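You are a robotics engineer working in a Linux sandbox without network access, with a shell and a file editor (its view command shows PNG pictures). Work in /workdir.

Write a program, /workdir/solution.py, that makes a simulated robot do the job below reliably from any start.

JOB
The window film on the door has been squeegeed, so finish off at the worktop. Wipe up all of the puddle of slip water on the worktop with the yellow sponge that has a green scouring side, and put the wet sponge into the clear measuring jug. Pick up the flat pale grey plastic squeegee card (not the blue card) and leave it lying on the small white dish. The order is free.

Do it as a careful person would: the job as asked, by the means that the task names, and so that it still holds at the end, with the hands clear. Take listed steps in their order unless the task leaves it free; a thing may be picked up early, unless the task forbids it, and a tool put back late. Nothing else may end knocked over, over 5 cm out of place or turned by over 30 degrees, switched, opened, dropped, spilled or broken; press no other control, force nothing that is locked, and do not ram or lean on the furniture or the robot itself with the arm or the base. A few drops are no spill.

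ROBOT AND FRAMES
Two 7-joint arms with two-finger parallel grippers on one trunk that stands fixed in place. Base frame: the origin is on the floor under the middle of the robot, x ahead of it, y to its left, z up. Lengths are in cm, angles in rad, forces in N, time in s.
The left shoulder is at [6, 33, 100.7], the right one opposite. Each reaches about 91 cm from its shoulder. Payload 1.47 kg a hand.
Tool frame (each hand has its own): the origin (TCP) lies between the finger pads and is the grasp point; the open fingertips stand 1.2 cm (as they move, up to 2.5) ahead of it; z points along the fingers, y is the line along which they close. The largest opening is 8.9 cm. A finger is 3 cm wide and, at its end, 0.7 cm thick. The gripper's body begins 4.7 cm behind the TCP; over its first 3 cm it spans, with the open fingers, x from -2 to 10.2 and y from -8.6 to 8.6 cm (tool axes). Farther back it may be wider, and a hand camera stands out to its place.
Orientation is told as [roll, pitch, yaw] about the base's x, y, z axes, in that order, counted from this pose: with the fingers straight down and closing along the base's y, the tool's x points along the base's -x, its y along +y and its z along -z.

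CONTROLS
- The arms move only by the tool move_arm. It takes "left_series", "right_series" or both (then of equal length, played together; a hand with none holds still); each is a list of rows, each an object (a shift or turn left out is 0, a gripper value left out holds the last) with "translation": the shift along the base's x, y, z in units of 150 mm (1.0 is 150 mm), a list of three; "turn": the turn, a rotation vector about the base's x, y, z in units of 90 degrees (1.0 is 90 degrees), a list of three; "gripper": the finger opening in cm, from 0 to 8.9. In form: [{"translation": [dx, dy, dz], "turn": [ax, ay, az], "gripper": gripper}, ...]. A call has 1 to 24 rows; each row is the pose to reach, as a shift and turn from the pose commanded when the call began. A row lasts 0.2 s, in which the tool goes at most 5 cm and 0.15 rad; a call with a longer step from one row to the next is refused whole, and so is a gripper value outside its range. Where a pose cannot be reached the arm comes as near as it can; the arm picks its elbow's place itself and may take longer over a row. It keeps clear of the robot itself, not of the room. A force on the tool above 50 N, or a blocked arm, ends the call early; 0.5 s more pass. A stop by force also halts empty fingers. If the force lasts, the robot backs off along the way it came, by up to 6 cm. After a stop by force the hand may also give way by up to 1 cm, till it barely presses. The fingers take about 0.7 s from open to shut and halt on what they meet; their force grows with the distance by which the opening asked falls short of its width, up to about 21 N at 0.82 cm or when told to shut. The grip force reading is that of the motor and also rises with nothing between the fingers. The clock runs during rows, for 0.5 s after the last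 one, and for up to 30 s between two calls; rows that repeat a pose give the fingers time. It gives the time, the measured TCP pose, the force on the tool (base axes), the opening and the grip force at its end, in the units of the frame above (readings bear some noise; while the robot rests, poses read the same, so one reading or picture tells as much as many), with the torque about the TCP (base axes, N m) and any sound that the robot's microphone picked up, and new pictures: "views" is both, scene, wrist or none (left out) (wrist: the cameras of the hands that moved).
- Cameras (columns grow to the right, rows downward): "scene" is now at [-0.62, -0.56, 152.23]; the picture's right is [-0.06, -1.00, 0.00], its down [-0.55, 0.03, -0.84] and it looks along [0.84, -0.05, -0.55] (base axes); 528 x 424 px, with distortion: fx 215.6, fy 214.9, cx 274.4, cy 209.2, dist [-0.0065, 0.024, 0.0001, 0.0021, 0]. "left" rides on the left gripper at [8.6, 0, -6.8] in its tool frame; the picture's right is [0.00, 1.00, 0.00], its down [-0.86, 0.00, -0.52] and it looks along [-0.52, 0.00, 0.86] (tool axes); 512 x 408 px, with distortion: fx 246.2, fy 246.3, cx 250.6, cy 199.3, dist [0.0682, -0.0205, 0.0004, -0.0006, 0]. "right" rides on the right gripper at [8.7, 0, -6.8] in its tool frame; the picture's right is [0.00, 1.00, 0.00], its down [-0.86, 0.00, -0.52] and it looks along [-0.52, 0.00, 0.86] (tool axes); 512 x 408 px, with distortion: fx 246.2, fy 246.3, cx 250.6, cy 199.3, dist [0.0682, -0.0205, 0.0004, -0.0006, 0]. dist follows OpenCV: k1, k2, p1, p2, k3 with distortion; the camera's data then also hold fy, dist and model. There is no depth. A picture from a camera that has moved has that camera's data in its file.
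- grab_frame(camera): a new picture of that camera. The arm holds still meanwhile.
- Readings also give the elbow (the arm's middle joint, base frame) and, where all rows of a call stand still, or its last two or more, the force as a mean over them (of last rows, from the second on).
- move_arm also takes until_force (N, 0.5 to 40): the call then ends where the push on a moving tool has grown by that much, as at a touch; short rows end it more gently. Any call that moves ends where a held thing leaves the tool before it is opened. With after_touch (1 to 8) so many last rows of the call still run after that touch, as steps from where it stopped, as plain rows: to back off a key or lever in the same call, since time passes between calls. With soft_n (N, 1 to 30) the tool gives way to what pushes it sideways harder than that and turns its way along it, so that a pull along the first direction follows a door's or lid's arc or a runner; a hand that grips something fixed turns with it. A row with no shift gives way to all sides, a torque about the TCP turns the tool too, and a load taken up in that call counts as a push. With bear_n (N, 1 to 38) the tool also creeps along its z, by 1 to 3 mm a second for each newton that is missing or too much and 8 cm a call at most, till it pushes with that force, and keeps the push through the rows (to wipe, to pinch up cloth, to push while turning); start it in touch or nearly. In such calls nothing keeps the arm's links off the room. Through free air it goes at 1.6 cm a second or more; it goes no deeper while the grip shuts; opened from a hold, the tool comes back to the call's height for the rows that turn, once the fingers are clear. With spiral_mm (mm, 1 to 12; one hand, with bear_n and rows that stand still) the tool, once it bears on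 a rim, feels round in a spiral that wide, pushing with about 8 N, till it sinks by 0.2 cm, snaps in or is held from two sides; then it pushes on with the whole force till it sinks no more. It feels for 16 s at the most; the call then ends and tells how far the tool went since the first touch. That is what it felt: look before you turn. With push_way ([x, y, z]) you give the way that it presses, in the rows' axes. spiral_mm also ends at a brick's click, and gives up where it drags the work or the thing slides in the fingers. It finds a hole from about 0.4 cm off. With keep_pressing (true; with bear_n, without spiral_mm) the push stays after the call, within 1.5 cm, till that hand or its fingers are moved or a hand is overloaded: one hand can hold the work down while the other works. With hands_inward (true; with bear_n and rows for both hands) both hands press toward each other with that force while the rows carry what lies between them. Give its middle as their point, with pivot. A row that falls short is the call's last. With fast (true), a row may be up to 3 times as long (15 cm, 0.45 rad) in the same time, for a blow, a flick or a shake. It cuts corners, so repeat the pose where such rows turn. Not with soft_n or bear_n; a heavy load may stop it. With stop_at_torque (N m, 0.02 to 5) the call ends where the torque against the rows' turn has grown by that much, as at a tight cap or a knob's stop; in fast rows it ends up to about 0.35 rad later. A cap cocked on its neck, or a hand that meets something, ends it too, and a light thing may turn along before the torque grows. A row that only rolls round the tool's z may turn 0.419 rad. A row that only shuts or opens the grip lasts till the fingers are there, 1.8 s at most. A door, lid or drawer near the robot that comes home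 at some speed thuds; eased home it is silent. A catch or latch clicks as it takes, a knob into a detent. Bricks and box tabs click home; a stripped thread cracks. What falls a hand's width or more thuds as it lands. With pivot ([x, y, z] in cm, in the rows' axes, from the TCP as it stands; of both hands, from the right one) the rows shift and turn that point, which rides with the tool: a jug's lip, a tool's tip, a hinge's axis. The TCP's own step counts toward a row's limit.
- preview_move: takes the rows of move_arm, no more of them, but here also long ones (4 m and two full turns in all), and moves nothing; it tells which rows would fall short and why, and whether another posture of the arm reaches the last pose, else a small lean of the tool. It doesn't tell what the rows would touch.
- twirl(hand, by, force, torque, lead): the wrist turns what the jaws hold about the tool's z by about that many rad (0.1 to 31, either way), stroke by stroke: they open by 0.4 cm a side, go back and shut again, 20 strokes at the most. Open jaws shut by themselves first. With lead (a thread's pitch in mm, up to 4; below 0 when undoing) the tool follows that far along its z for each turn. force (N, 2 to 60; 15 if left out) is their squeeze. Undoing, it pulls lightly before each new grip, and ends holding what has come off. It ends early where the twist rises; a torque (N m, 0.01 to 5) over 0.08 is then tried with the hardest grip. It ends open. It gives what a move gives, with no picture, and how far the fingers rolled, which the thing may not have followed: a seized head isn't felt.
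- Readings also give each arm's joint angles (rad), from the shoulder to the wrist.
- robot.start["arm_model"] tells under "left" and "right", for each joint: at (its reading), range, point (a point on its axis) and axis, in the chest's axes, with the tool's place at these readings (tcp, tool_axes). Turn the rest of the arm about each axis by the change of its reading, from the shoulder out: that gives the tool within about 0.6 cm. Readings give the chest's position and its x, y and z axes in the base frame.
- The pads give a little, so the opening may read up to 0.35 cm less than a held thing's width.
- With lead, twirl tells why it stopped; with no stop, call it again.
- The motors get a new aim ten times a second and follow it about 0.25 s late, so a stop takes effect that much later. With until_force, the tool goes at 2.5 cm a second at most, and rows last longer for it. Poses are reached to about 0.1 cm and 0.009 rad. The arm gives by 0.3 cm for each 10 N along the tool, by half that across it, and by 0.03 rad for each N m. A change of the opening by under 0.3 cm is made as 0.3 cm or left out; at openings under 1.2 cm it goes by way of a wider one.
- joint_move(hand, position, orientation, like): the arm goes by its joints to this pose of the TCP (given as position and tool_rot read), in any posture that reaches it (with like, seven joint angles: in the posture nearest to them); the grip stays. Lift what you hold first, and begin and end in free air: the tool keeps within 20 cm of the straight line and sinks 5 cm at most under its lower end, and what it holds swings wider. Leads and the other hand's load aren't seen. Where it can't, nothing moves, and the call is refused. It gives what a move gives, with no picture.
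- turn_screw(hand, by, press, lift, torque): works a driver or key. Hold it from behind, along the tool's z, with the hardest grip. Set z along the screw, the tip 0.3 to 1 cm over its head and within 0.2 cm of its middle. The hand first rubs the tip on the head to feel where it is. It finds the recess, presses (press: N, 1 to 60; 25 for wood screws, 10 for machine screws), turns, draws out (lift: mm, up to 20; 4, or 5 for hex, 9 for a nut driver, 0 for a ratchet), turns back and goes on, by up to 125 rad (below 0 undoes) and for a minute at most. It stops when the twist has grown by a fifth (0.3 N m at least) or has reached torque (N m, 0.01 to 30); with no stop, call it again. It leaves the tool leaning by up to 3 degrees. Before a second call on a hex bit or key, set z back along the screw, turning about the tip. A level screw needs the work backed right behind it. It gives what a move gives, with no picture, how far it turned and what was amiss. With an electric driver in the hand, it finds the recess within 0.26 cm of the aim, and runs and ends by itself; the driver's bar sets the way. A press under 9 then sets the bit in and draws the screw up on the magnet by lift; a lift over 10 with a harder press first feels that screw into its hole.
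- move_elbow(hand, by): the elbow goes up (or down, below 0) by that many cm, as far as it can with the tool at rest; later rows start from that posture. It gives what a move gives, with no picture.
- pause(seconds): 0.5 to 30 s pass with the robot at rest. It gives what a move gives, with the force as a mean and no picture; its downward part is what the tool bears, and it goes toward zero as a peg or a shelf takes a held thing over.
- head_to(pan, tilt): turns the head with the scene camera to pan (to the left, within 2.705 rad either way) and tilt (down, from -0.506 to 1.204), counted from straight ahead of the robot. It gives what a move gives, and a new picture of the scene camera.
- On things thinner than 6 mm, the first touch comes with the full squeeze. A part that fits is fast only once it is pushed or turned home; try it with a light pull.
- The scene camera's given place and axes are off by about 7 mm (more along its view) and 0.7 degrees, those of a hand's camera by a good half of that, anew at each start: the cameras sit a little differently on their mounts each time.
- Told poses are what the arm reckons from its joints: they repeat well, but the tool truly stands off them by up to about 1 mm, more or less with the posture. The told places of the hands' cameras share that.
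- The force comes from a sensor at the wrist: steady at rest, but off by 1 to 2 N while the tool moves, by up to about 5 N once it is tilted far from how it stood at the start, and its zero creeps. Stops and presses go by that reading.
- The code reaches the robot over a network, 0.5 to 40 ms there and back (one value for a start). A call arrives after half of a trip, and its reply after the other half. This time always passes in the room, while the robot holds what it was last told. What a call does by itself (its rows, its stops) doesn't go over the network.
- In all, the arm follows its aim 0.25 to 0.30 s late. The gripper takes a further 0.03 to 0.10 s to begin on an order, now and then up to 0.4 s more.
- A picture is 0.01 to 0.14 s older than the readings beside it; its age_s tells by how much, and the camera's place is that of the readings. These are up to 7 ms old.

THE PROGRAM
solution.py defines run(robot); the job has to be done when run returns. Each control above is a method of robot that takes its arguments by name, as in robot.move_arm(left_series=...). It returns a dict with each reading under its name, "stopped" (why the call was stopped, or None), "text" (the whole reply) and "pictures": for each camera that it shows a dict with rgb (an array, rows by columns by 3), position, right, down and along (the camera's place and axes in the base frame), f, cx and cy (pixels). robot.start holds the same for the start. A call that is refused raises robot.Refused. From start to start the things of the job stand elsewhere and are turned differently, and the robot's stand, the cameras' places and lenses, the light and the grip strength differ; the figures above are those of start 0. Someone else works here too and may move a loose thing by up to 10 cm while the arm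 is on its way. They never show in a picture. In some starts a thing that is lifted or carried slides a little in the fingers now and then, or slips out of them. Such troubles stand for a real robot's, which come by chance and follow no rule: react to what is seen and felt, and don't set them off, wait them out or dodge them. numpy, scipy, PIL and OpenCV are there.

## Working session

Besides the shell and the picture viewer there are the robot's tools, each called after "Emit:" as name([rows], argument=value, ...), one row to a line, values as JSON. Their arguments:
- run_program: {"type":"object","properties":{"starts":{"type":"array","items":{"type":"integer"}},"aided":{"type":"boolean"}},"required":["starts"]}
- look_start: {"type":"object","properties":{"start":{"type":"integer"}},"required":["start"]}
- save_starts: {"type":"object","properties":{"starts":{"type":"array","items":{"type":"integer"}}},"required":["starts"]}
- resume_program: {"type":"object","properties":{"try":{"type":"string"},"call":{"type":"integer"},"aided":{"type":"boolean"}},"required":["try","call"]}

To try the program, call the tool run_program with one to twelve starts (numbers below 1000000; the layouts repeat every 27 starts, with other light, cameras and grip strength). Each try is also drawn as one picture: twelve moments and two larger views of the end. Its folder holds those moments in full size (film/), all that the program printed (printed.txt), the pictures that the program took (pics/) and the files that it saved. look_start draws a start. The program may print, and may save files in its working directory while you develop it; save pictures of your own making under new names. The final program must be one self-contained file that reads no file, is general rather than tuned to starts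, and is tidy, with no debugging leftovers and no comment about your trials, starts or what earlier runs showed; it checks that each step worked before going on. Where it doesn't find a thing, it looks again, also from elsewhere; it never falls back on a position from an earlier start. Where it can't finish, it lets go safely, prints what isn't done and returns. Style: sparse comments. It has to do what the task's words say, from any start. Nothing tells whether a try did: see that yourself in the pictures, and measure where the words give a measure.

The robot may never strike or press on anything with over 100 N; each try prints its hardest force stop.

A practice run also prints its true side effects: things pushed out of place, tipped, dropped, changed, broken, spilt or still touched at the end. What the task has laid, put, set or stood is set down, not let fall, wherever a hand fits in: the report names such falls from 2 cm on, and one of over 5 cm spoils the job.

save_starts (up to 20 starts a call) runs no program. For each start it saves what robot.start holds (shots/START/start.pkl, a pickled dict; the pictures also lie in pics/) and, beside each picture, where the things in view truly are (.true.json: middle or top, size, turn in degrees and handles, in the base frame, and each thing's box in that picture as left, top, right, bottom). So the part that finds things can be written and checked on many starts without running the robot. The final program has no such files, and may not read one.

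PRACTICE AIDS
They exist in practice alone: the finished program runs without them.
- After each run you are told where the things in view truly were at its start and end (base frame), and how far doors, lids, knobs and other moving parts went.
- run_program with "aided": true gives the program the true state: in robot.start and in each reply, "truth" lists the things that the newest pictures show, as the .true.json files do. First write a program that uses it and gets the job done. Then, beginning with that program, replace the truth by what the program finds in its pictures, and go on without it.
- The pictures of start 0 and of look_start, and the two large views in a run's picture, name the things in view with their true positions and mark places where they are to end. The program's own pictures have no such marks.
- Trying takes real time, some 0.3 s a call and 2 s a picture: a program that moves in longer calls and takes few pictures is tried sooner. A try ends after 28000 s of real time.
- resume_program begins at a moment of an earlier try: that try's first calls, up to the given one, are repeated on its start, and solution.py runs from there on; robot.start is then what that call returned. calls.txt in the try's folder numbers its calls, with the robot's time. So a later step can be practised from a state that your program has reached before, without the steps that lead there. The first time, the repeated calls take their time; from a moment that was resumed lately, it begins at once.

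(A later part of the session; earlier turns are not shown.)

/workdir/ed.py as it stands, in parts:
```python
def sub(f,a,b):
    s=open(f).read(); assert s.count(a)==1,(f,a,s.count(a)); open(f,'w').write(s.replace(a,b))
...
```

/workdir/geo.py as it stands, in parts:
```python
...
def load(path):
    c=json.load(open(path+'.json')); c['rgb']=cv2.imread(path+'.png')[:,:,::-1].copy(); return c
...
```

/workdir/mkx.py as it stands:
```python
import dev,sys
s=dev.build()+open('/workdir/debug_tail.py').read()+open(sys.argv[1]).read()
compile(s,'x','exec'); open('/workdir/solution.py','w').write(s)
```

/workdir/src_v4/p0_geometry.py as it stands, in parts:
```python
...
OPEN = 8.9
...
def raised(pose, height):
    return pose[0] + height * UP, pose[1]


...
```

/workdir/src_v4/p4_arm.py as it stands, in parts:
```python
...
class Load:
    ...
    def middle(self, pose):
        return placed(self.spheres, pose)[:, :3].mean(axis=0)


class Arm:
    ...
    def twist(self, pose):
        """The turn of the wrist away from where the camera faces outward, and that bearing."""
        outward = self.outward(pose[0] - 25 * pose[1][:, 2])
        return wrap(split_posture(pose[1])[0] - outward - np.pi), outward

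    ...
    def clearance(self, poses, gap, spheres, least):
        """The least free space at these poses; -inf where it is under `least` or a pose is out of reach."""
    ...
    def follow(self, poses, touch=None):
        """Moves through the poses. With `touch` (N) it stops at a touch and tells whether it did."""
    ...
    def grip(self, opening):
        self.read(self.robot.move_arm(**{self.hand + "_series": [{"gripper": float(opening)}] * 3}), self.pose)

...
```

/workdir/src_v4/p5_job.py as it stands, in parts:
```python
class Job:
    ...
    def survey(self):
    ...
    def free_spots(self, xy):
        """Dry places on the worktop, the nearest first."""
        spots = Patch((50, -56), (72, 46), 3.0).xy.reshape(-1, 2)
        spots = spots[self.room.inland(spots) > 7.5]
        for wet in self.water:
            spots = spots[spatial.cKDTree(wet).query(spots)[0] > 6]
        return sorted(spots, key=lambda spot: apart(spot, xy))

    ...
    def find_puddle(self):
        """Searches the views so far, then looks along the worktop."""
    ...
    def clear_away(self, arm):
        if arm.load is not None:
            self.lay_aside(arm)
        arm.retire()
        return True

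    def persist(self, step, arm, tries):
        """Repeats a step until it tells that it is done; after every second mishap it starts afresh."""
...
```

```bash
cd /workdir && cat src/p2_find.py src/p3_room.py
```

```text
@dataclass
class Thing:
    """Where a thing lies: the middle of its underside, and its yaw along its long side or the jug's handle."""
    xy: np.ndarray
    yaw: float
    size: tuple
    score: float = 0.0
    lift: float = 0.0

    def place(self, points):
        return at(self.xy, self.lift) + points @ turned(self.yaw * UP).T

    def body(self, inset=0.0):
        return self.place(box(np.maximum(np.array(self.size) - 2 * inset, 0)) + self.size[2] / 2 * UP)


def best(things):
    return max(things, key=lambda thing: thing.score)


def between(values, low, high):
    return (values > low) & (values < high)


def is_grey(tones):
    return between(tones[..., 0], 0.5, 1.05) & (np.abs(tones[..., 1]) < 0.13) & (tones[..., 2] > -0.3)


def is_white(tones):
    return is_grey(tones) & (tones[..., 2] > -0.1)


def is_sponge(tones):
    return (tones[..., 1] > 0.11) & (tones[..., 0] < 0.45 + 2 * tones[..., 1])


def edge_field(plan, step, faint, blur=0.16):
    """Edge directions as doubled angles; edges much stronger than `faint` all count alike."""
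    smooth = cv2.GaussianBlur(plan, (0, 0), blur / step)
    slopes = np.nan_to_num(np.gradient(smooth, step, axis=0) + 1j * np.gradient(smooth, step, axis=1))
    weights = np.array([1.0, 2.0, 0.7])
    return (slopes ** 2) @ weights / (np.abs(slopes) ** 2 @ weights + faint ** 2)


def face(size, yaw, step, is_round):
    """Kernels for the outline and the inside of a disc or a rectangle."""
    reach = np.ceil(np.hypot(*size[:2]) / 2 / step) + 2
    x, y = np.mgrid[-reach:reach + 1, -reach:reach + 1] * step
    spot = (x + 1j * y) * np.exp(-1j * yaw)
    if is_round:
        out, normal = np.abs(spot) - size[0] / 2, np.exp(2j * np.angle(spot))
    else:
        along, across = np.abs(spot.real) - size[0] / 2, np.abs(spot.imag) - size[1] / 2
        out, normal = np.maximum(along, across), np.where(along > across, 1, -1)
    line, inside = np.exp(-(out / max(0.7 * step, 0.12)) ** 2), out < -0.3
    return line * normal * np.exp(2j * yaw) / line.sum(), inside / inside.sum()


def slide(image, kernel):
    return cv2.filter2D(image.astype(np.float32), -1, kernel.astype(np.float32), borderType=cv2.BORDER_CONSTANT)


def outline_match(edges, outline, visible):
    """The share of an outline that lies on edges running its way; only `visible` of it has to be in sight."""
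    along = slide(edges.real, outline.real) + slide(edges.imag, outline.imag)
    return np.maximum(along, 0) / np.maximum(slide(edges != 0, np.abs(outline)), visible)


def find_face(view, patch, visible, size, colour, lift=0.0, is_round=False):
    """The best place for a thing with a level top face of this size and colour."""
    def search(patch, yaws):
        plan = view.plan(patch, lift + size[2])
        edges, paint, seen = edge_field(plan, patch.step, 0.15), colour(plan), np.isfinite(plan[..., 0])
        found = []
        for yaw in [0.0] if is_round else yaws:
            outline, inside = face(size, yaw, patch.step, is_round)
            filled = slide(paint, inside) / np.maximum(slide(seen, inside), visible ** 3)
            xy, score = patch.best(outline_match(edges, outline, visible) * filled)
            found.append(Thing(xy, yaw, size, score, lift))
        return best(found)

    rough = search(patch, np.radians(np.arange(0, 180, 7.5)))
    return search(Patch.around(rough.xy, 1.0, 0.1, margin=7), rough.yaw + np.radians(np.arange(-6, 7, 1.5)))


def find_dish(view, patch, visible):
    size = 2 * DISH_RADIUS, 2 * DISH_RADIUS, DISH_HEIGHT - 0.1
    return find_face(view, patch, visible, size, is_white, is_round=True)


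def find_card(view, patch, visible):
    """The card on the worktop or on the dish, its yaw turned so that the rib lies to its left."""
    card = best(find_face(view, patch, visible, CARD_SIZE, is_grey, lift) for lift in (0.0, DISH_HEIGHT))

    def relief(side):
        along, across = np.meshgrid(np.r_[-4.4:-3.3:0.2, 3.4:4.5:0.2], side * RIB_OFFSET + np.linspace(-0.8, 0.8, 17))
        light = view.sample(view.tones, card.place(np.dstack([along, across, np.full(along.shape, 0.5)])))[..., 2]
        return np.abs(np.diff(np.median(np.nan_to_num(light), axis=1), 2)).sum()

    return card if relief(1) > relief(-1) else replace(card, yaw=card.yaw + np.pi)


def find_sponge(view, patch, visible):
    length, width, height = SPONGE_SIZE
    flat = find_face(view, patch, visible, SPONGE_SIZE, is_sponge)
    if flat.score > 0.8:
        return flat
    return best([flat] + [find_face(view, patch, visible, size, is_sponge)
                          for size in ((length, height, width), (width, height, length))])


def ring_match(view, patch, radius, height, visible, blur=0.16):
    outline, _ = face((2 * radius, 2 * radius), 0.0, patch.step, True)
    return outline_match(edge_field(view.plan(patch, height), patch.step, 0.08, blur), outline, visible)


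def find_rim(view, xy, radius, height, visible):
    """The middle of a round rim near a place and how well it shows, seen from just above and past the held thing."""
    patch = Patch.around(xy, 11.5, 0.1, margin=7)
    return patch.best(ring_match(view, patch, radius, height - 0.1, visible, blur=0.08))


def find_jug(view, patch, visible):
    """The clear jug shows as two faint rings, rim and floor, and its handle as a paler bar."""
    def search(patch):
        rim = ring_match(view, patch, JUG_RIM - 0.15, JUG_HEIGHT - 0.1, visible)
        floor = ring_match(view, patch, JUG_FOOT - 0.1, 0.5, visible)
        return patch.best(rim ** 0.6 * np.maximum(floor, 0.15) ** 0.4)

    xy, score = search(Patch.around(search(patch)[0], 1.0, 0.1, margin=7))
    yaws = np.radians(np.arange(0, 360, 5))
    bar = np.linspace([JUG_RIM + 1.2, 0, JUG_HEIGHT - 2.2], [JUG_HANDLE - 1, 0, JUG_HEIGHT - 2.2], 8)

    def paleness(side):
        places = [at(xy) + (bar + [0, side, 0]) @ turned(yaw * UP).T for yaw in yaws]
        return view.sample(view.tones, np.array(places))[..., 0]

    contrast = sum(np.clip(np.nan_to_num(paleness(0) - paleness(side)), -0.1, 0.2) for side in (1.8, -1.8))
    return Thing(xy, yaws[contrast.mean(axis=1).argmax()], (2 * JUG_RIM, 2 * JUG_RIM, JUG_HEIGHT), score)


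def find_water(views, patch, bare):
    """The places of the wet patches on the bare part of a patch, the largest first.

    Water pales the wood a little, with a sharp shore, in every view; glare does so in one view only.
    """
    def cells(length):
        return max(1, round(length / patch.step))

    plans = np.array([view.plan(patch)[..., 0] for view in views])
    pale = cv2.GaussianBlur(np.fmin.reduce(plans), (0, 0), 0.2 / patch.step)
    bare = bare & (np.isfinite(plans).sum(axis=0) > 1)
    bare = bare & ndimage.binary_erosion(pale < 0.45, iterations=cells(0.8), border_value=1)
    shade = np.clip(np.where(bare, pale, 0) * 200 + 128, 0, 255).astype(np.uint8)
    excess = (shade - cv2.medianBlur(shade, 2 * cells(10) + 1).astype(float)) / 200
    labels, count = ndimage.label(ndimage.binary_opening(excess > 0.1, iterations=cells(0.4)))
    found = []
    for wet in (labels == label for label in range(1, count + 1)):
        shore = ndimage.binary_dilation(wet, iterations=cells(0.8)) & ~wet
        brink = wet & ~ndimage.binary_erosion(wet, iterations=cells(0.8))
        contrast = np.median(excess[brink]) - np.median(excess[shore])
        if wet.sum() * patch.step ** 2 > 1.0 and bare[shore].mean() > 0.7 and contrast > 0.09:
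            found.append(patch.xy[wet])
    return sorted(found, key=len, reverse=True)


FINDERS = {"card": find_card, "dish": find_dish, "sponge": find_sponge, "jug": find_jug}


class Room:
    """What stands on the worktop: the things of the job by their shapes, the rest as columns."""
    LEVELS = np.arange(0.75, 34, 1.5)

    def __init__(self):
        self.patch = Patch((33, -78), (108, 84), 1.5)
        self.solid = np.ones((len(self.LEVELS),) + self.patch.xy.shape[:2], bool)
        self.things = {}
        self.edge = None

    def carve(self, view):
        """Whatever lies in front of bare wood or flat cloth is free."""
        pale, green = view.tones[..., 0], view.tones[..., 1]
        flat = ((pale < 0.36) & (np.abs(green) < 0.12)) | ((pale > 1.15) & between(green, 0.1, 0.3))
        flat = ndimage.binary_erosion(flat).astype(np.float32)
        for solid, level in zip(self.solid, self.LEVELS):
            solid &= ~(view.sample(flat, self.patch.lifted(level)) > 0.9)

    def find_edge(self, views):
        patch = Patch((33, -50), (62, 50), 0.5)
        wood = np.any([view.plan(patch)[..., 0] < 0.3 for view in views], axis=0)
        first = patch.xy[ndimage.binary_opening(wood, iterations=2).argmax(axis=0), 0, 0]
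        self.edge = stats.siegelslopes(first, patch.xy[0, :, 1])[:2]

    def inland(self, xy):
        return xy[..., 0] - np.polyval(self.edge, xy[..., 1])

    def note(self, name, thing):
        self.things[name] = thing
        distance = spatial.cKDTree(self.shape(name)[:, :2]).query(self.patch.xy)[0]
        self.solid[:, distance < 2.0] = False

    def shape(self, name):
        thing = self.things[name]
        if name == "jug":
            wall = [np.linspace(JUG_FOOT * heading(angle), JUG_RIM * heading(angle) + JUG_HEIGHT * UP, 20)
                    for angle in np.arange(0, 2 * np.pi, 0.1)]
            handle = box((JUG_HANDLE - JUG_RIM, 2.0, 10.0)) + [(JUG_HANDLE + JUG_RIM) / 2, 0, 8.0]
            spout = box((1.0, 2.0, 1.0)) + [-JUG_RIM - 0.7, 0, JUG_HEIGHT - 0.5]
            return thing.place(np.vstack(wall + [handle, spout]))
        points = thing.body()
        if name == "dish":
            return points[np.linalg.norm(points[:, :2] - thing.xy, axis=1) <= DISH_RADIUS + 0.1]
        return points

    def water(self, views, patch):
        """The wet patches that the views show on the bare worktop."""
        bare = self.inland(patch.xy) > 1.0
        for name in self.things:
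            views = [view.without(balls(self.shape(name), 0.8)) for view in views]
        if "jug" in self.things:
            bare &= np.linalg.norm(patch.xy - self.things["jug"].xy, axis=-1) > JUG_RIM + 1
        return find_water(views, patch, bare)

    def gauge(self, ignore=()):
        """A function that tells the free space around spheres (x, y, z, radius), the worktop counting less."""
        standing = np.logical_and.accumulate(self.solid) & (self.inland(self.patch.xy) > 2.0)
        standing = ndimage.binary_dilation(ndimage.binary_opening(standing, np.ones((1, 2, 2))))
        tall = self.LEVELS > 18
        standing[tall] = ndimage.binary_dilation(standing[tall], np.ones((1, 3, 3)))
        cloud = [self.patch.lifted(level + 0.5)[here] for level, here in zip(self.LEVELS, standing)]
        tree = spatial.cKDTree(np.vstack(cloud + [self.shape(name) for name in self.things if name not in ignore]))

        def gap(spheres):
            around = tree.query(spheres[..., :3], distance_upper_bound=16)[0]
            return (np.minimum(around, spheres[..., 2] - TOP + 2.5) - spheres[..., 3]).min(axis=-1)
        return gap
```

```bash
cd /workdir && cat src/p4_arm.py
```

```text
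@dataclass
class Load:
    """A held thing, its spheres in the tool frame, and the tool axes with which it lies level."""
    name: str
    thing: Thing
    spheres: np.ndarray
    level: np.ndarray

    def pose(self, place, axes):
        """The pose of the tool that brings the thing's middle to a place."""
        return place - axes @ self.spheres[:, :3].mean(axis=0), axes

    def middle(self, pose):
        return placed(self.spheres, pose)[:, :3].mean(axis=0)


class Arm:
    """One arm with its hand and camera. A pose is a pair of the tool's place and axes."""

    def __init__(self, robot, hand, room):
        self.robot, self.hand, self.room = robot, hand, room
        self.chain = Chain(robot.start, hand)
        self.side = np.sign(self.chain.shoulder[1])
        self.station = at((50, 28.5 * self.side), 38), posture(np.pi - 0.1 * self.side, 0.75, -0.1 * self.side)
        self.load = None
        self.mount_error = None
        self.read(robot.start)

    def read(self, reply, aim=None):
        """Takes in a reply; tells whether the tool has come to the pose aimed at."""
        place = np.array(reply[self.hand + "_position"], float)
        axes = Rotation.from_euler("xyz", reply[self.hand + "_tool_rot"]).as_matrix() @ FINGERS_DOWN
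        self.measured = place, axes
        self.opening, self.squeeze = reply[self.hand + "_opening"], reply[self.hand + "_grasp_force"]
        self.joints = np.array(reply[self.hand + "_joint angles"], float)
        arrived = (aim is not None and not reply["stopped"] and np.linalg.norm(aim[0] - place) < 1.0
                   and np.linalg.norm(turn_between(axes, aim[1])) < 0.08)
        self.pose = aim if arrived else self.measured
        return arrived

    def outward(self, xy):
        return bearing(at(xy) - self.chain.shoulder)

    def spheres(self, opening=None):
        hand = hand_shape(self.opening if opening is None else opening)
        return hand if self.load is None else np.vstack([hand, self.load.spheres])

    def hold(self, name):
        """Moves a thing from the room's map into the hand."""
        thing = self.room.things.pop(name)
        spheres = balls((thing.body(0.5) - self.pose[0]) @ self.pose[1], 0.5)
        self.load = Load(name, thing, spheres, self.pose[1])

    def drop_load(self):
        """Puts the held thing back on the room's map, under the hand."""
        self.room.things[self.load.name] = replace(self.load.thing, xy=self.load.middle(self.pose)[:2])
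        self.load = None

    def has_lost_load(self, reason):
        slack = self.load.name == "sponge" and self.squeeze < 0.7
        return "left the tool" in reason or self.opening < 0.3 or slack

    def view(self, picture):
        view = View(picture)
        if self.mount_error is None:
            self.mount_error = view.mount_error(*self.measured)
        view.origin = view.origin + self.mount_error @ view.axes
        self.room.carve(view)
        return view

    def look(self):
        view = self.view(self.robot.grab_frame(camera=self.hand)["pictures"][self.hand])
        return view.without(placed(self.spheres(), self.measured))

    def look_pose(self, xy, height, swing=0.0):
        """A free pose from which the camera sees a place from above, past what the hand holds; or None."""
        gap = self.room.gauge()
        towards = self.outward(xy) + swing
        ahead, asides = (0.1, (0,)) if self.load is None else (0.25, (-16 * self.side, 16 * self.side))
        for above, lean, aside in product((height, height + 8), (0.6, 0.75, 0.9, 1.05), asides):
            axes = posture(towards + np.pi, lean, towards)
            eye = at(xy, above) + turned(towards * UP) @ [-above * np.tan(lean - 0.54 + ahead), aside, 0]
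            pose = eye - axes @ LENS, axes
            over_worktop = self.load is None or self.room.inland(self.load.middle(pose)) > 5
            if over_worktop and self.clearance([pose], gap, self.spheres(), 4.5) > 0:
                return pose
        return None

    def twist(self, pose):
        """The turn of the wrist away from where the camera faces outward, and that bearing."""
        outward = self.outward(pose[0] - 25 * pose[1][:, 2])
        return wrap(split_posture(pose[1])[0] - outward - np.pi), outward

    def blend(self, start, end, step):
        """Poses on the straight way between two, turning the way round that the wrist allows."""
        (yaw, tip), (_, last_tip) = split_posture(start[1]), split_posture(end[1])
        swing = sum(self.twist(end)) - sum(self.twist(start))
        count = max(np.linalg.norm(end[0] - start[0]) / step, np.hypot(swing, np.linalg.norm(last_tip - tip)) / 0.12)
        return [(start[0] + t * (end[0] - start[0]), turned(tip + t * (last_tip - tip)) @ posture(yaw + t * swing))
                for t in np.linspace(0, 1, int(count) + 2)[1:]]

    def clearance(self, poses, gap, spheres, least):
        """The least free space at these poses; -inf where it is under `least` or a pose is out of reach."""
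        free = gap(np.array([placed(spheres, pose) for pose in poses])).min()
        for pose in poses:
            joints = self.chain.solve(*pose) if free >= least else None
            if joints is None:
                return -np.inf
            free = min(free, gap(self.chain.forearm(joints)))
        return free if free >= least else -np.inf

    def routes(self, goal):
        """Lists of waypoints: the straight way, then detours from short and low to long and high."""
        start = self.pose
        random = np.random.default_rng(0)
        found = [[start, goal]]
        for number in range(400):
            level = min(start[0][2], goal[0][2]) + random.uniform(0, 1) ** 2 * 32
            spread = random.choice([0, 6, 14])
            vias = []
            for place, axes in (start, goal):
                inward = -heading(self.outward(place))
                shift = random.normal(0, 0.6 * spread, 3) * [1, 1, 0] + random.uniform(0, spread) * inward
                vias.append((np.array([*place[:2], max(place[2], level)]) + shift, axes))
            found.append([start] + [vias, vias[:1], vias[1:]][number % 3] + [goal])
        if self.load is not None:
            found = [way for way in found if all(self.room.inland(self.load.middle(via)) > 5 for via in way[1:-1])]
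        return sorted(found, key=lambda way: np.linalg.norm(np.diff([p for p, _ in way], axis=0), axis=1).sum())

    def can_follow(self, poses, needs, gap, sway, bend):
        """Whether the arm gets along the poses with its elbow near the upright plane and its wrist bent."""
        joints = self.joints
        sway, bend = max(sway, self.chain.sway(joints) + 2), min(bend, joints[5] - 0.1)
        for pose, need in zip(poses, needs):
            joints = self.chain.track(joints, *pose)
            if joints is None or joints[5] < bend or self.chain.sway(joints) > sway:
                return False
            if gap(self.chain.forearm(joints)) < min(need, 1.5):
                return False
        return True

    def plan(self, goal, ignore):
        """Poses along a free way to the goal; near its ends it may be as tight as they are."""
        gap, spheres = self.room.gauge(ignore), self.spheres()
        ends = [(pose[0], gap(placed(spheres, pose)) - 0.3) for pose in (self.pose, goal)]
        routes = self.routes(goal)
        for margin, sway, bend, chances in ((3.0, 13, 0.25, 40), (2.0, 18, 0.15, 40), (1.0, 30, -2, len(routes))):
            for way in routes:
                poses = [pose for a, b in zip(way, way[1:]) for pose in self.blend(a, b, 2.5)]
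                needs = np.array([min(margin, *(free + 0.15 * np.linalg.norm(place - end) for end, free in ends))
                                  for place, _ in poses])
                if (gap(np.array([placed(spheres, pose) for pose in poses])) < needs).any():
                    continue
                if self.can_follow(poses, needs, gap, sway, bend):
                    return poses
                chances -= 1
                if chances == 0:
                    break
        raise Trouble("there is no free way")

    def follow(self, poses, touch=None):
        """Moves through the poses. With `touch` (N) it stops at a touch and tells whether it did."""
        for first in range(0, len(poses), 22):
            part = poses[first:first + 22]
            rows = [{"translation": ((place - self.pose[0]) / 15).tolist(),
                     "turn": (turn_between(self.pose[1], axes) / (np.pi / 2)).tolist()}
                    for place, axes in part + part[-1:]]
            guard = {} if touch is None else {"until_force": touch}
            reply = self.robot.move_arm(**{self.hand + "_series": rows}, **guard)
            arrived, reason = self.read(reply, part[-1]), reply["stopped"] or "the arm fell short"
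            if self.load is not None and self.has_lost_load(reason):
                self.drop_load()
                raise Trouble("the held thing slipped out")
            if not arrived and touch is not None and "force" in reason:
                return True
            if not arrived:
                raise Trouble(reason)
        return False

    def straight(self, goal, step=1.5, touch=None):
        return self.follow(self.blend(self.pose, goal, step), touch)

    def rise(self, height, step=1.0):
        """Goes up, and a little inward where the arm would be stretched."""
        place, axes = self.pose
        goals = [(place + height * (UP - back * heading(self.outward(place))), axes) for back in (0.0, 0.4, 0.8)]
        within_reach = [goal for goal in goals if self.chain.track(self.joints, *goal) is not None]
        self.straight((within_reach or goals)[0], step)

    def swing(self, goal):
        """Goes by the joints into their natural posture; for open air only."""
        angles = Rotation.from_matrix(goal[1] @ FINGERS_DOWN).as_euler("xyz")
        reply = self.robot.joint_move(hand=self.hand, position=goal[0].tolist(), orientation=angles.tolist(),
                                      like=self.chain.solve(*goal).tolist())
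        if not self.read(reply, goal):
            raise Trouble(reply["stopped"] or "the arm fell short")

    def unwind(self, goal):
        """If the joints have wound up, rises till it can swing to a high goal or to its station, and does so."""
        if self.joints[5] > 0.2 and abs(self.joints[4]) < 2.0 and abs(self.joints[2]) < 1.0:
            return
        gap, spheres = self.room.gauge(), self.spheres()
        for height, target in ((12, goal), (20, goal), (20, self.station), (28, self.station)):
            if self.pose[0][2] < TOP + height - 1:
                self.rise(TOP + height - self.pose[0][2])
            way = [np.vstack([placed(spheres, self.chain.forward(joints)), self.chain.forearm(joints)])
                   for joints in np.linspace(self.joints, self.chain.solve(*target), 25)]
            if gap(np.array(way)).min() > 4.0:
                with suppress(self.robot.Refused):
                    return self.swing(target)

    def travel(self, goal, ignore=()):
        if self.load is None and goal[0][2] > TOP + 26:
            self.unwind(goal)
        if self.pose is not goal:
            self.follow(self.plan(goal, ignore))
        natural = self.chain.solve(*goal)
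        if natural is not None and self.chain.sway(self.joints) > 7:
            rise = self.chain.forward(natural)[2][3, 2] - self.chain.forward(self.joints)[2][3, 2]
            if rise > 0.5:
                self.read(self.robot.move_elbow(hand=self.hand, by=float(rise)), goal)

    def retire(self):
        self.travel(self.station)
        if abs(self.joints[2]) > 0.8:
            with suppress(self.robot.Refused):
                self.swing(self.station)

    def grip(self, opening):
        self.read(self.robot.move_arm(**{self.hand + "_series": [{"gripper": float(opening)}] * 3}), self.pose)

    def drag(self, shift, press):
        """Slides the fingertips along while they bear down with a force (N)."""
        rows = [{"translation": (share * shift / 15).tolist()} for share in np.linspace(0.05, 1, 20)]
        self.read(self.robot.move_arm(**{self.hand + "_series": rows}, bear_n=press))

    def release(self, opening):
        self.drop_load()
        self.grip(opening)
```

```bash
cd /workdir && cat src/p5_job.py
```

```text
class Job:
    def __init__(self, robot):
        self.robot = robot
        self.room = Room()
        self.things = self.room.things
        self.left, self.right = Arm(robot, "left", self.room), Arm(robot, "right", self.room)
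        self.views = []
        self.puddle = None
        self.water = []

    # Finding and handling things

    def survey(self):
        latest = {}
        for arm in (self.left, self.right):
            arm.swing(arm.station)
            latest[arm.hand] = arm.look()
            self.views += [latest[arm.hand], arm.view(self.robot.start["pictures"][arm.hand])]
        self.room.find_edge(latest.values())
        for name, hand in (("sponge", "left"), ("jug", "left"), ("card", "right"), ("dish", "right")):
            self.sight(name, latest[hand])
        return True

    def sight(self, name, view, near=False, visible=0.85):
        """Tells whether the view shows the thing, and notes where."""
        if near:
            patch = Patch.around(self.things[name].xy, 11.5, 0.25, margin=7)
        else:
            patch = Patch((42, -72), (98, 66), 0.3) if name in ("card", "dish") else Patch((42, -36), (98, 70), 0.25)
        patch.allowed &= self.room.inland(patch.xy) > 0
        thing = FINDERS[name](view, patch, visible)
        if thing.score > 0.55:
            self.room.note(name, thing)
        return thing.score > 0.55

    def locate(self, name, arm):
        """Looks at a thing from above: first where it was last seen, then all along the worktop."""
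        looks = [(self.things[name].xy, swing) for swing in (0.0, 0.6, -0.6)] if name in self.things else []
        looks += [((x, arm.side * y), 0.0) for x, y in ((66, 25), (62, 0), (66, 48), (82, 25), (82, 48), (66, -15))]
        for xy, swing in looks:
            pose = arm.look_pose(xy, 38, swing)
            if pose is not None:
                arm.travel(pose)
                view = arm.look()
                if self.sight(name, view):
                    return view
        raise Trouble(f"the {name} is not to be seen")

    def approach(self, name, arm, choose, hover):
        """Hovers over the pose that `choose` gives for a thing, once a further look shows that it has not moved."""
        confirmed = False
        for _ in range(5):
            before, pose = self.things[name], choose()
            if pose is None:
                return None
            arm.travel(raised(pose, hover))
            if not self.sight(name, arm.look(), near=True, visible=0.7) and not confirmed:
                self.locate(name, arm)
                confirmed = apart(before.xy, self.things[name].xy) < 1.0
                continue
            final = choose() if apart(before.xy, self.things[name].xy) < 1.2 else None
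            if final and apart(pose[0], final[0]) < 2.5 and np.linalg.norm(turn_between(pose[1], final[1])) < 0.15:
                arm.straight(raised(final, hover))
                return final
        raise Trouble(f"the hand does not line up with the {name}")

    def set_down(self, arm, pose):
        """Stands the held thing on the worktop."""
        is_card = arm.load.name == "card"
        arm.travel(raised(pose, DISH_HEIGHT + CARD_HOVER if is_card else 2.0), ignore=("dish",) if is_card else ())
        arm.straight(raised(pose, -0.2), step=0.2, touch=2.5)
        arm.release(2.5 if is_card else OPEN)
        arm.rise(5.0)
        arm.grip(OPEN)

    def free_spots(self, xy):
        """Dry places on the worktop, the nearest first."""
        spots = Patch((50, -56), (72, 46), 3.0).xy.reshape(-1, 2)
        spots = spots[self.room.inland(spots) > 7.5]
        for wet in self.water:
            spots = spots[spatial.cKDTree(wet).query(spots)[0] > 6]
        return sorted(spots, key=lambda spot: apart(spot, xy))

    def lay_aside(self, arm):
        gap, load = self.room.gauge(), arm.load
        for least, xy in product((2.0, 0.5), self.free_spots(load.thing.xy if load.name == "card" else load.middle(arm.pose))):
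            turn = arm.outward(xy) - arm.outward(load.thing.xy)
            pose = load.pose(at(xy, load.thing.size[2] / 2), turned(turn * UP) @ load.level)
            if arm.clearance([raised(pose, 0.5), raised(pose, 3)], gap, arm.spheres(OPEN), least) > 0:
                return self.set_down(arm, pose)
        raise Trouble(f"there is no free spot for the {load.name}")

    # The card

    def card_grasp(self):
        """A grasp of the rib, or None. The hand may lean along the rib only, as both fingertips have to be down."""
        arm, card = self.right, self.things["card"]
        gap = self.room.gauge(ignore=("card", "dish") if card.lift > 1 else ("card",))
        rib = card.place(np.array([0, RIB_OFFSET, CARD_SIZE[2]]))
        for least, lean in product((0.5, 0.0), (0.0, 0.1, -0.1, 0.2, -0.2)):
            choices = [posture(yaw, lean, card.yaw) for yaw in (card.yaw, card.yaw + np.pi)]
            poses = [(rib - fingertip(2.6) * axes[:, 2], axes) for axes in choices]
            for pose in sorted(poses, key=lambda pose: abs(arm.twist(pose)[0])):
                if arm.clearance([pose, raised(pose, 4.5)], gap, hand_shape(2.6), least) > 0:
                    return pose
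        return None

    def drawing_way(self, towards):
        """The pose in which the shut fingertips rest on the card, and a free shift roughly towards a bearing."""
        arm, card = self.right, self.things["card"]
        gap, outward = self.room.gauge(ignore=("card",)), arm.outward(card.xy)
        yaws = sorted((towards + np.pi / 2, towards - np.pi / 2), key=lambda yaw: np.cos(yaw - outward))
        for turn, length in product((0.0, 0.5, -0.5, 1.0, -1.0, 1.4, -1.4), (3.0, 5.0, 7.0)):
            shift = length * heading(towards + turn)
            end = replace(card, xy=card.xy + shift[:2], lift=0.0)
            if self.room.inland(end.xy) < 3.5 or gap(balls(end.body(0.5), 0.5)) < 1.2:
                continue
            for ahead, lean, yaw in product((-0.5, 0.5, 1.5, 2.5), (0.0, 0.2, 0.4), yaws):
                axes = posture(yaw, lean, outward)
                pose = at(card.xy, CARD_SIZE[2]) + ahead * heading(towards) - fingertip(0) * axes[:, 2], axes
                if arm.clearance([raised(pose, 4.5), pose, (pose[0] + shift, axes)], gap, hand_shape(0), 0.3) > 0:
                    return pose, shift
        raise Trouble("there is no room to slide the card")

    def draw_card(self, towards):
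        arm, (pose, shift) = self.right, self.drawing_way(towards)
        arm.travel(raised(pose, 4.5))
        arm.grip(0)
        if not arm.straight(raised(pose, -0.6), step=0.2, touch=2.5):
            raise Trouble("the fingers did not touch the card")
        arm.drag(shift, 4)
        arm.rise(4.0)
        arm.grip(OPEN)

    def take_card(self, grasp):
        arm, card = self.right, self.things["card"]
        arm.grip(2.6)
        if arm.straight(raised(grasp, 1.2), step=0.5, touch=4):
            raise Trouble("the fingers met something on their way down")
        if not arm.straight(raised(grasp, -0.8 - card.lift), step=0.1, touch=3.5):
            raise Trouble("the fingers did not touch the card")
        arm.grip(0)
        if not 0.4 < arm.opening < 1.5:
            raise Trouble("the fingers missed the card's rib")
        card.lift += arm.pose[0][2] - grasp[0][2]
        arm.hold("card")
        arm.rise(max(DISH_HEIGHT - card.lift, 0) + CARD_HOVER, step=0.6)

    def dish_pose(self):
        """The pose in which the held card lies on the dish."""
        arm, dish = self.right, self.things["dish"]
        gap = self.room.gauge(ignore=("dish",))
        hinge = heading(arm.outward(dish.xy) - np.pi / 2)
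        for lean, turn in product((0.0, 0.1, 0.2, 0.3, 0.4), (0.0, 0.6, -0.6, 1.4, -1.4)):
            axes = turned(lean * hinge) @ turned(turn * UP) @ arm.load.level
            pose = arm.load.pose(at(dish.xy, DISH_HEIGHT + CARD_SIZE[2] / 2 + 4 * lean), axes)
            if abs(arm.twist(pose)[0]) < 2.4 and arm.clearance([pose, raised(pose, 2.5)], gap, arm.spheres(), 0.5) > 0:
                return pose
        raise Trouble("the dish cannot be reached")

    def hover_over_dish(self):
        """Carries the card low to the dish till the rim shows all round it; gives the pose to lay it in, or None."""
        arm = self.right
        for _ in range(3):
            dish = self.things["dish"]
            arm.travel(raised(self.dish_pose(), CARD_HOVER), ignore=("dish",))
            xy, score = find_rim(arm.look(), dish.xy, DISH_RADIUS, DISH_HEIGHT, 0.3)
            if score < 0.7:
                break
            self.room.note("dish", replace(dish, xy=xy))
            if apart(xy, dish.xy) < 1.2:
                return self.dish_pose()
        return None

    def lay_card(self):
        arm, pose = self.right, self.hover_over_dish()
        if pose is None:
            return self.lay_aside(arm)
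        arm.straight(raised(pose, 1.0))
        arm.straight(raised(pose, -1.5), step=0.12, touch=3)
        arm.release(2.5)
        arm.rise(4.0)
        arm.grip(OPEN)

    def card_is_on_dish(self):
        view = self.locate("card", self.right)
        card = self.things["card"]
        if not self.sight("dish", view):
            uncovered = view.without(balls(card.body(0.5), 0.7))
            if "dish" not in self.things or not self.sight("dish", uncovered, near=True, visible=0.35):
                self.locate("dish", self.right)
        return apart(card.xy, self.things["dish"].xy) < 2.0

    def card_is_caught(self):
        """Whether the card leans on the dish or lies under its rim."""
        card, dish = self.things["card"], self.things["dish"]
        nearest = np.linalg.norm(card.body()[:, :2] - dish.xy, axis=1).min()
        return apart(card.xy, dish.xy) > DISH_RADIUS + 0.5 > nearest

    def fetch_card(self):
        """Picks the card up, or slides it towards a place where that can be done."""
        arm, card = self.right, self.things["card"]
        if self.card_is_caught():
            return self.draw_card(bearing(card.xy - self.things["dish"].xy))
        grasp = self.approach("card", arm, self.card_grasp, 4.5)
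        if grasp is None:
            return self.draw_card(arm.outward(card.xy) + np.pi)
        return self.take_card(grasp)

    def card_step(self):
        if self.right.load is None:
            if self.card_is_on_dish():
                return True
            self.fetch_card()
        if self.right.load is not None:
            self.lay_card()
        return False

    # The sponge

    def end_grasp(self, sponge, gap, least):
        """A grasp by the near end with the hand lying back, so that the sponge can go into the jug end first."""
        arm, (length, _, height) = self.left, sponge.size
        best_yaw = arm.outward(sponge.xy) + WIPING_SWING
        off = wrap(sponge.yaw - best_yaw, np.pi)
        yaw = best_yaw + off
        place = at(sponge.xy, 1.7 + height / 2) - (length / 2 - 1.5) * heading(yaw)
        pose = place, posture(yaw + np.pi, WIPING_LEAN, yaw)
        fits = abs(off) < 0.37 and arm.clearance([pose, raised(pose, 5)], gap, hand_shape(OPEN), least) > 0
        return pose if fits else None

    def wiping_grasp(self):
        return self.end_grasp(self.things["sponge"], self.room.gauge(ignore=("sponge",)), 1.5)

    def fetching_grasp(self):
        """Any grasp across the sponge's middle, as upright as reach and room allow."""
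        arm, sponge = self.left, self.things["sponge"]
        gap = self.room.gauge(ignore=("sponge",))
        wide = hand_shape(OPEN)
        sweep = np.vstack([hand_shape(sponge.size[1] - 1.2), wide])
        pitches, rolls = (0, 0.3, -0.3, 0.6, -0.6, 0.85, -0.85), (0, 0.15, -0.15, 0.3, -0.3)
        choices = []
        for flip, pitch, roll, skew in product((0.0, np.pi), pitches, rolls, (0, 0.3, -0.3)):
            yaw = sponge.yaw + flip + skew
            axes = turned(roll * heading(yaw)) @ posture(yaw + np.pi, pitch, yaw)
            lowest = (sweep[:, :3] @ axes[2] - sweep[:, 3]).min()
            pose = at(sponge.xy - 1.5 * axes[:2, 2], max(0.5 - lowest, sponge.size[2] - 1.5)), axes
            choices.append((abs(pitch) + 3 * abs(roll) + 3 * abs(skew) + 0.2 * abs(arm.twist(pose)[0]), pose))
        for least, (_, pose) in product((2.0, 0.7), sorted(choices, key=lambda choice: choice[0])):
            if abs(arm.twist(pose)[0]) < 2.6 and arm.clearance([pose, raised(pose, 4.5)], gap, wide, least) > 0:
                return pose
        raise Trouble("the sponge cannot be reached")

    def close_on_sponge(self, grasp):
        arm = self.left
        if arm.straight(grasp, step=0.6, touch=4):
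            raise Trouble("the fingers met something on their way down")
        arm.grip(0.77 * self.things["sponge"].size[1])
        if arm.squeeze < 1.5:
            raise Trouble("the fingers missed the sponge")
        arm.hold("sponge")
        arm.rise(2.0, step=0.7)

    def staging_pose(self):
        """The pose that sets the held sponge down where it can be taken by its end."""
        arm, load = self.left, self.left.load
        gap, spheres = self.room.gauge(), arm.spheres(OPEN)
        for least, xy, off in product((3.0, 1.8), self.free_spots(load.thing.xy), (0.0, -0.22, 0.22)):
            yaw = arm.outward(xy) + WIPING_SWING + off
            if self.end_grasp(Thing(xy, yaw, load.thing.size), gap, least) is None:
                continue
            short = wrap(yaw - bearing(load.level[:, 1]) - np.pi / 2, np.pi)
            for turn in (short, short - np.sign(short) * np.pi):
                pose = load.pose(at(xy, load.thing.size[2] / 2), turned(turn * UP) @ load.level)
                if abs(arm.twist(pose)[0]) < 2.6 and arm.clearance([raised(pose, 1), raised(pose, 6)], gap, spheres, least) > 0:
                    return pose
        raise Trouble("there is no free spot for the sponge")

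    def take_sponge(self):
        arm = self.left
        for _ in range(3):
            self.locate("sponge", arm)
            grasp = self.approach("sponge", arm, self.wiping_grasp, 5.0)
            if grasp is not None:
                return self.close_on_sponge(grasp)
            self.close_on_sponge(self.approach("sponge", arm, self.fetching_grasp, 4.5))
            self.set_down(arm, self.staging_pose())
        raise Trouble("the sponge could not be brought into place")

    # The puddle

    def find_puddle(self):
        """Searches the views so far, then looks along the worktop."""
        patch = Patch((42, -45), (96, 64), 0.25)
        for arm, y in ((None, 0), (self.right, 0), (self.left, 0), (self.right, -25), (self.left, 25)):
            pose = arm and arm.look_pose((68, y), 32)
            if pose:
                arm.travel(pose)
                self.views.append(arm.look())
                arm.retire()
            self.water = [wet for wet in self.room.water(self.views, patch)[:1] if len(wet) * patch.step ** 2 > 15]
            if self.water:
                self.puddle = self.water[0].mean(axis=0)
                return True
        raise Trouble("the puddle is not to be seen")

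    def wiping_pose(self, place, yaw):
        return self.left.load.pose(place, posture(yaw + np.pi, WIPING_LEAN, yaw))

    def strokes(self, wet):
        """Poses that take the sponge to and fro over a wet patch, from the side with the most room."""
        arm, (length, _, height) = self.left, self.left.load.thing.size
        gap, centre = self.room.gauge(), at(wet.mean(axis=0), height / 2)
        choices = []
        for off in (-0.1, 0.1, -0.3, 0.3, -0.8, -1.3):
            yaw = arm.outward(centre) + WIPING_SWING + off
            frame = turned(yaw * UP)
            along, across = ((wet - centre[:2]) @ frame[:2, :2]).T
            near, far = min(along.min() + length / 4, -1.5), max(along.max() - length / 4, 1.5)
            right, left = min(across.min() + 0.5, -2.5), max(across.max() - 0.5, 2.5)
            corners = [(near, left), (near, right), (0, right), (0, left), (far, left), (far, right), (0, right), (0, left)]
            poses = [self.wiping_pose(centre + frame @ [*corner, 0], yaw) for corner in corners]
            free = arm.clearance([raised(pose, 0.5) for pose in poses], gap, arm.spheres(), 0.0)
            choices.append((min(free, 2.5) - 2 * off ** 2, poses))
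            if free > 2.5:
                break
        free, poses = max(choices, key=lambda choice: choice[0])
        if free == -np.inf:
            raise Trouble("there is no room to wipe")
        return poses

    def wipe(self, wet):
        arm, poses = self.left, self.strokes(wet)
        arm.travel(raised(poses[0], 2.0))
        arm.straight(raised(poses[0], -0.35), step=0.15, touch=4)
        sink = np.clip(arm.pose[0][2] - poses[0][0][2] - 0.2, -0.45, 0.3)
        corners = [raised(pose, sink) for pose in poses * 3]
        arm.follow([pose for a, b in zip([arm.pose] + corners, corners) for pose in arm.blend(a, b, 1.0)])
        arm.rise(2.5, step=0.7)

    def water_left(self):
        """The wet patches that both cameras still see where the puddle was."""
        self.left.travel(self.left.look_pose(self.puddle, 38) or self.left.station)
        hand = placed(self.left.spheres(), self.left.pose)
        views = [self.left.look(), self.right.look().without(hand)]
        self.right.travel(self.right.look_pose(self.puddle + [10, -16], 30) or raised(self.right.station, -8))
        views.append(self.right.look().without(hand))
        self.right.retire()
        found = self.room.water(views, Patch.around(self.puddle, 16, 0.2))
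        return [wet for wet in found if apart(wet.mean(axis=0), self.puddle) < 11]

    def puddle_step(self):
        if self.left.load is None:
            self.locate("jug", self.left)
            self.take_sponge()
        for wet in self.water:
            self.wipe(wet)
        self.water = self.water_left()
        return not self.water

    # The jug

    def reach_down(self, hover, gap):
        """How far the hand can sink from a pose over the jug and still let the sponge go."""
        spheres = self.left.spheres(self.left.load.thing.size[1] + 0.4)
        depths = np.arange(0, 16, 0.25)
        free = np.minimum.accumulate(gap(np.array([placed(spheres, raised(hover, -depth)) for depth in depths])))
        return depths[free > 0.35].max(initial=0)

    def jug_pose(self):
        """A pose over the jug from which the sponge goes deep into it, end first."""
        arm, jug, gap = self.left, self.things["jug"], self.room.gauge()
        for enough, lean, swing in product((8, 6), (0.5, 0.6, 0.7, 0.8), (-0.55, 0.55, -1.0, 1.0, -1.5, 1.5)):
            yaw = arm.outward(jug.xy) + swing
            hover = arm.load.pose(at(jug.xy, JUG_HEIGHT + 7.0), posture(yaw, lean, yaw))
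            depth = self.reach_down(hover, gap)
            if depth > enough and arm.clearance([hover, raised(hover, -depth)], gap, arm.spheres(), 0.0) > 0:
                return hover
        raise Trouble("the jug cannot be reached")

    def hover_over_jug(self):
        """Holds the sponge over the jug, once the rim is seen under it or two looks from afar agree."""
        arm, last = self.left, None
        for _ in range(4):
            self.locate("jug", arm)
            xy, hover = self.things["jug"].xy, self.jug_pose()
            arm.travel(hover)
            if last is not None and apart(last, xy) < 1.0:
                return hover
            if apart(find_rim(arm.look(), xy, JUG_RIM - 0.12, JUG_HEIGHT, 0.5)[0], xy) < 1.0:
                return hover
            last = xy
        raise Trouble("the hand does not line up with the jug")

    def put_in_jug(self):
        arm, hover = self.left, self.hover_over_jug()
        if arm.straight(raised(hover, -self.reach_down(hover, self.room.gauge())), step=0.5, touch=2.5):
            if arm.load.middle(arm.pose)[2] > TOP + JUG_HEIGHT:
                raise Trouble("the sponge caught on the jug")
            arm.rise(0.7)
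        arm.release(arm.load.thing.size[1] + 0.4)
        arm.straight(hover)
        arm.grip(OPEN)

    def sponge_is_in_jug(self):
        view = self.locate("jug", self.left)
        patch = Patch.around(self.things["jug"].xy, JUG_FOOT, 0.2)
        return is_sponge(view.plan(patch, 5.0))[patch.allowed].mean() > 0.15

    def jug_step(self):
        if self.left.load is None:
            if self.sponge_is_in_jug():
                return True
            self.take_sponge()
        self.put_in_jug()
        return False

    # The whole job

    def back_off(self, arm):
        """Goes up and clear after a mishap; an empty hand opens."""
        height = arm.pose[0][2] - TOP
        in_jug = "jug" in self.things and apart(arm.pose[0], self.things["jug"].xy) < JUG_RIM + 1
        clear = JUG_HEIGHT + 8 if in_jug else 6 if arm.load else 9
        if arm.load is None and height < 7:
            arm.grip(min(arm.opening + 1.5, OPEN))
        if height < clear - 0.5:
            arm.rise(clear - height)
        if arm.load is None:
            arm.grip(OPEN)

    def clear_away(self, arm):
        if arm.load is not None:
            self.lay_aside(arm)
        arm.retire()
        return True

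    def persist(self, step, arm, tries):
        """Repeats a step until it tells that it is done; after every second mishap it starts afresh."""
        mishaps = 0
        for _ in range(tries):
            try:
                if step():
                    return True
            except (Trouble, self.robot.Refused) as trouble:
                print(f"Trying again: {trouble}.")
                mishaps += 1
                with suppress(Trouble, self.robot.Refused):
                    self.back_off(arm)
                    if mishaps % 2 == 0:
                        self.clear_away(arm)
        return False

    def work(self):
        """Does the job and returns what is left undone."""
        left, right = self.left, self.right
        if not self.persist(self.survey, left, 2):
            return ["the worktop could not be looked over"]
        found = self.persist(self.find_puddle, left, 2)
        laid = self.persist(self.card_step, right, 20)
        self.persist(lambda: self.clear_away(right), right, 3)
        wiped = found and self.persist(self.puddle_step, left, 9)
        stowed = self.persist(self.jug_step, left, 9)
        clear = self.persist(lambda: self.clear_away(left), left, 3)
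        laid = laid and self.persist(self.card_step, right, 12)
        clear = self.persist(lambda: self.clear_away(right), right, 3) and clear
        results = {"the card is not on the dish": laid, "the puddle is not all wiped up": wiped,
                   "the sponge is not in the jug": stowed, "a hand is not clear": clear}
        return [failing for failing, done in results.items() if not done]


def run(robot):
    undone = Job(robot).work()
    print(f"Not done: {'; '.join(undone)}." if undone else "Done.")
```

```bash
cd /workdir && cat exp_drop2.py; echo ------; cat debug_tail.py; echo -----; cat ed.py; awk 'length>120{print FILENAME": "FNR": "length}' src/*.py; ls; python3 -m pyflakes solution.py 2>&1 | head
```

```text
def _run(robot):
    job = Job(robot); job.survey(); arm = job.right
    rng = np.random.default_rng(int(1000 * abs(robot.start["right_position"][0] * robot.start["left_position"][1])) + 11)
    left = [2]; lay = job.lay_card
    def lay_or_let_go():
        if left[0] == 0: return lay()
        left[0] -= 1
        pose = job.dish_pose()
        for _ in range(50):
            d, a = rng.uniform(4.5, 10), rng.uniform(-3.14, 3.14)
            goal = pose[0] + d * heading(a) + 1.5 * UP, pose[1]
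            if job.room.inland(goal[0]) > 5 and arm.clearance([goal], job.room.gauge(("dish",)), arm.spheres(), 1.0) > 0: break
        arm.travel(goal, ignore=("dish",)); arm.release(2.5); arm.rise(4); arm.grip(OPEN)
        t = {t["name"]: t for t in robot.grab_frame(camera="right")["truth"]}
        c, dsh = t.get("plastic card"), t.get("key dish")
        if c and dsh: print(f"let go at {d:.1f}: lies {apart(c['centre'], dsh['centre']):.1f} off, tilt {c['tilt']}")
    job.lay_card = lay_or_let_go
    print("laid", job.persist(job.card_step, arm, 20)); arm.retire()
------


# ---- development only ----
import functools, time as _time, traceback
_log = open("dbg.txt", "w")
_state = {"truth": {}, "clock": 0, "calls": 0}
def _say(*a):
    print(f"[{_state['calls']:3d} {_state['clock']:6.1f}]", *a, file=_log, flush=True)
def _short(v):
    if isinstance(v, Thing): return f"Thing({np.round(v.xy,1)}, {np.degrees(v.yaw):.0f}, h{v.size[2]:.1f}+{v.lift:.1f}, s{v.score:.2f})"
    if isinstance(v, tuple) and len(v) == 2 and getattr(v[1], "shape", None) == (3, 3):
        y, t = split_posture(v[1]); return f"{np.round(v[0],1)} yaw{np.degrees(y):.0f} lean{np.degrees(np.linalg.norm(t)):.0f}>{np.degrees(bearing(t))+90:.0f}"
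    if isinstance(v, tuple) and len(v) == 2 and isinstance(v[1], float): return f"{np.round(v[0],1)} s{v[1]:.2f}"
    if isinstance(v, list) and v and isinstance(v[0], np.ndarray): return str([(len(w), np.round(w.mean(0), 1).tolist()) for w in v])
    if isinstance(v, np.ndarray) and v.size < 4: return str(v.round(1))
    if isinstance(v, list): return f"list{len(v)}"
    if isinstance(v, (str, bool, int, float, np.bool_)) or v is None: return str(v)
    return type(v).__name__
def _wrap(owner, name):
    f = owner[name] if isinstance(owner, dict) else getattr(owner, name)
    @functools.wraps(f)
    def g(*a, **k):
        t = _time.process_time()
        try:
            r = f(*a, **k)
        except Exception as e:
            _say(name, *[_short(x) for x in a[1:]], "RAISED", repr(e)[:200]); raise
        _say(name, *[_short(x) for x in a[1:] if not isinstance(x, (View, Patch, Arm))], "->", _short(r), f"({_time.process_time()-t:.1f}s)")
        return r
    if isinstance(owner, dict): owner[name] = g
    else: setattr(owner, name, g)
for _n in list(FINDERS): _wrap(FINDERS, _n)
for _n in "card_grasp dish_pose wiping_grasp fetching_grasp staging_pose water_left find_puddle lay_aside jug_pose card_is_on_dish sponge_is_in_jug take_card lay_card draw_card hover_over_dish take_sponge wipe put_in_jug back_off".split():
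    if hasattr(Job, _n): _wrap(Job, _n)
_wrap(Arm, "plan"); _wrap(Arm, "unwind"); _wrap(Arm, "drag"); _wrap(globals(), "find_rim")
class _Robot:
    def __init__(self, robot): self._r = robot
    def __getattr__(self, name):
        f = getattr(self._r, name)
        if name in ("start", "Refused"): return f
        def g(**k):
            _state["calls"] += 1
            try: r = f(**k)
            except self._r.Refused as e:
                _say("   ", name, "REFUSED", str(e)[:80]); raise
            _state["clock"] = r.get("clock", _state["clock"])
            h = k.get("hand") or ("left" if "left_series" in k else "right" if "right_series" in k else None)
            if h:
                extra = [l for l in r["text"].split("\n") if any(w in l for w in ("heard", "reach", "short"))]
                _say("   ", name, h, len(k.get(h + "_series", [])), r[h + "_position"], "F", r[h + "_contact_force"], "o", r[h + "_opening"], r[h + "_grasp_force"], "q", np.round(r[h + "_joint angles"], 1).tolist(), (r["stopped"] or "")[:75], *[e[:120] for e in extra])
            else:
                _say("   ", name, k.get("camera"), *[f"{t['name']}{t['centre']}" for t in r.get("truth", []) if t["name"] in ("sponge", "measuring jug", "plastic card", "key dish")])
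            return r
        return g
_run = run
def run(robot):
    try:
        _run(_Robot(robot))
    except Exception:
        _say(traceback.format_exc()); print("CRASH", traceback.format_exc()[-300:])
-----
def sub(f,a,b):
    s=open(f).read(); assert s.count(a)==1,(f,a,s.count(a)); open(f,'w').write(s.replace(a,b))
def cut(f,a,b,new):
    s=open(f).read(); i=s.index(a); j=s.index(b,i); open(f,'w').write(s[:i]+new+s[j:])
G,V,F,R,A,J=['/workdir/src/'+n for n in ('p0_geometry.py','p1_view.py','p2_find.py','p3_room.py','p4_arm.py','p5_job.py')]
src/p5_job.py: 88: 127
src/p5_job.py: 277: 128
src/p5_job.py: 323: 124
base.py
data.py
debug_tail.py
dev.py
ed.py
exp1.py
exp2.py
exp3.py
exp4.py
exp5.py
exp6.py
exp7.py
exp8.py
exp_drop.py
exp_drop2.py
exp_grip.py
exp_grip2.py
exp_grip3.py
exp_grip4.py
exp_grip5.py
exp_moved.py
geo.py
hov.py
inhand.py
inhand2.py
lc.sh
lg.sh
mk.py
mkx.py
mont.py
pics
rep.py
rep.sh
runs
shots
solution.py
src
src_v1
src_v2
src_v3
src_v4
start0
summ.py
t1.py
t10.py
t11.py
t12.py
t2.py
t3.py
t4.py
t5.py
t6.py
t7.py
t8.py
t9.py
t_hov.py
t_lean.py
t_rim.py
view
wiped.py
python3.13: No module named pyflakes
```

```bash
cd /workdir && python3 - <<'E'
from ed import *
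sub(J,'''        for least, xy in product((2.0, 0.5), self.free_spots(load.thing.xy if load.name == "card" else load.middle(arm.pose))):
''','''        spots = self.free_spots(load.thing.xy if load.name == "card" else load.middle(arm.pose))
        for least, xy in product((2.0, 0.5), spots):
''')
sub(J,'''                if abs(arm.twist(pose)[0]) < 2.6 and arm.clearance([raised(pose, 1), raised(pose, 6)], gap, spheres, least) > 0:
''','''                descent = [raised(pose, 6), raised(pose, 1)]
                if abs(arm.twist(pose)[0]) < 2.6 and arm.clearance(descent, gap, spheres, least) > 0:
''')
sub(J,'''            corners = [(near, left), (near, right), (0, right), (0, left), (far, left), (far, right), (0, right), (0, left)]
''','''            corners = [corner for x in (near, far) for corner in ((x, left), (x, right), (0, right), (0, left))]
''')
E
cat > exp_sponge.py <<'E'
def _run(robot):
    job = Job(robot); job.survey(); job.find_puddle(); arm = job.left
    rng = np.random.default_rng(int(1000 * abs(robot.start["right_position"][0] * robot.start["left_position"][1])) + 5)
    left = [int(rng.integers(1, 9))]; follow = arm.follow
    def follow_or_let_go(poses, touch=None):
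        if arm.load is not None and len(poses) > 3 and touch is None:
            left[0] -= 1
            if left[0] == 0:
                cut = int(rng.integers(1, len(poses)))
                follow(poses[:cut]); was = arm.opening
                print("let go with the middle at", arm.load.middle(arm.pose).round(1), "jug", job.things["jug"].xy.round(1))
                arm.grip(OPEN); arm.grip(was)
                return follow(poses[cut:])
        return follow(poses, touch)
    arm.follow = follow_or_let_go
    print("wiped", job.persist(job.puddle_step, arm, 9))
    print("stowed", job.persist(job.jug_step, arm, 9))
    job.clear_away(arm)
E
python3 mkx.py exp_sponge.py; awk 'length>120{print FILENAME": "FNR": "length}' src/*.py
```

```text
(no output)
```

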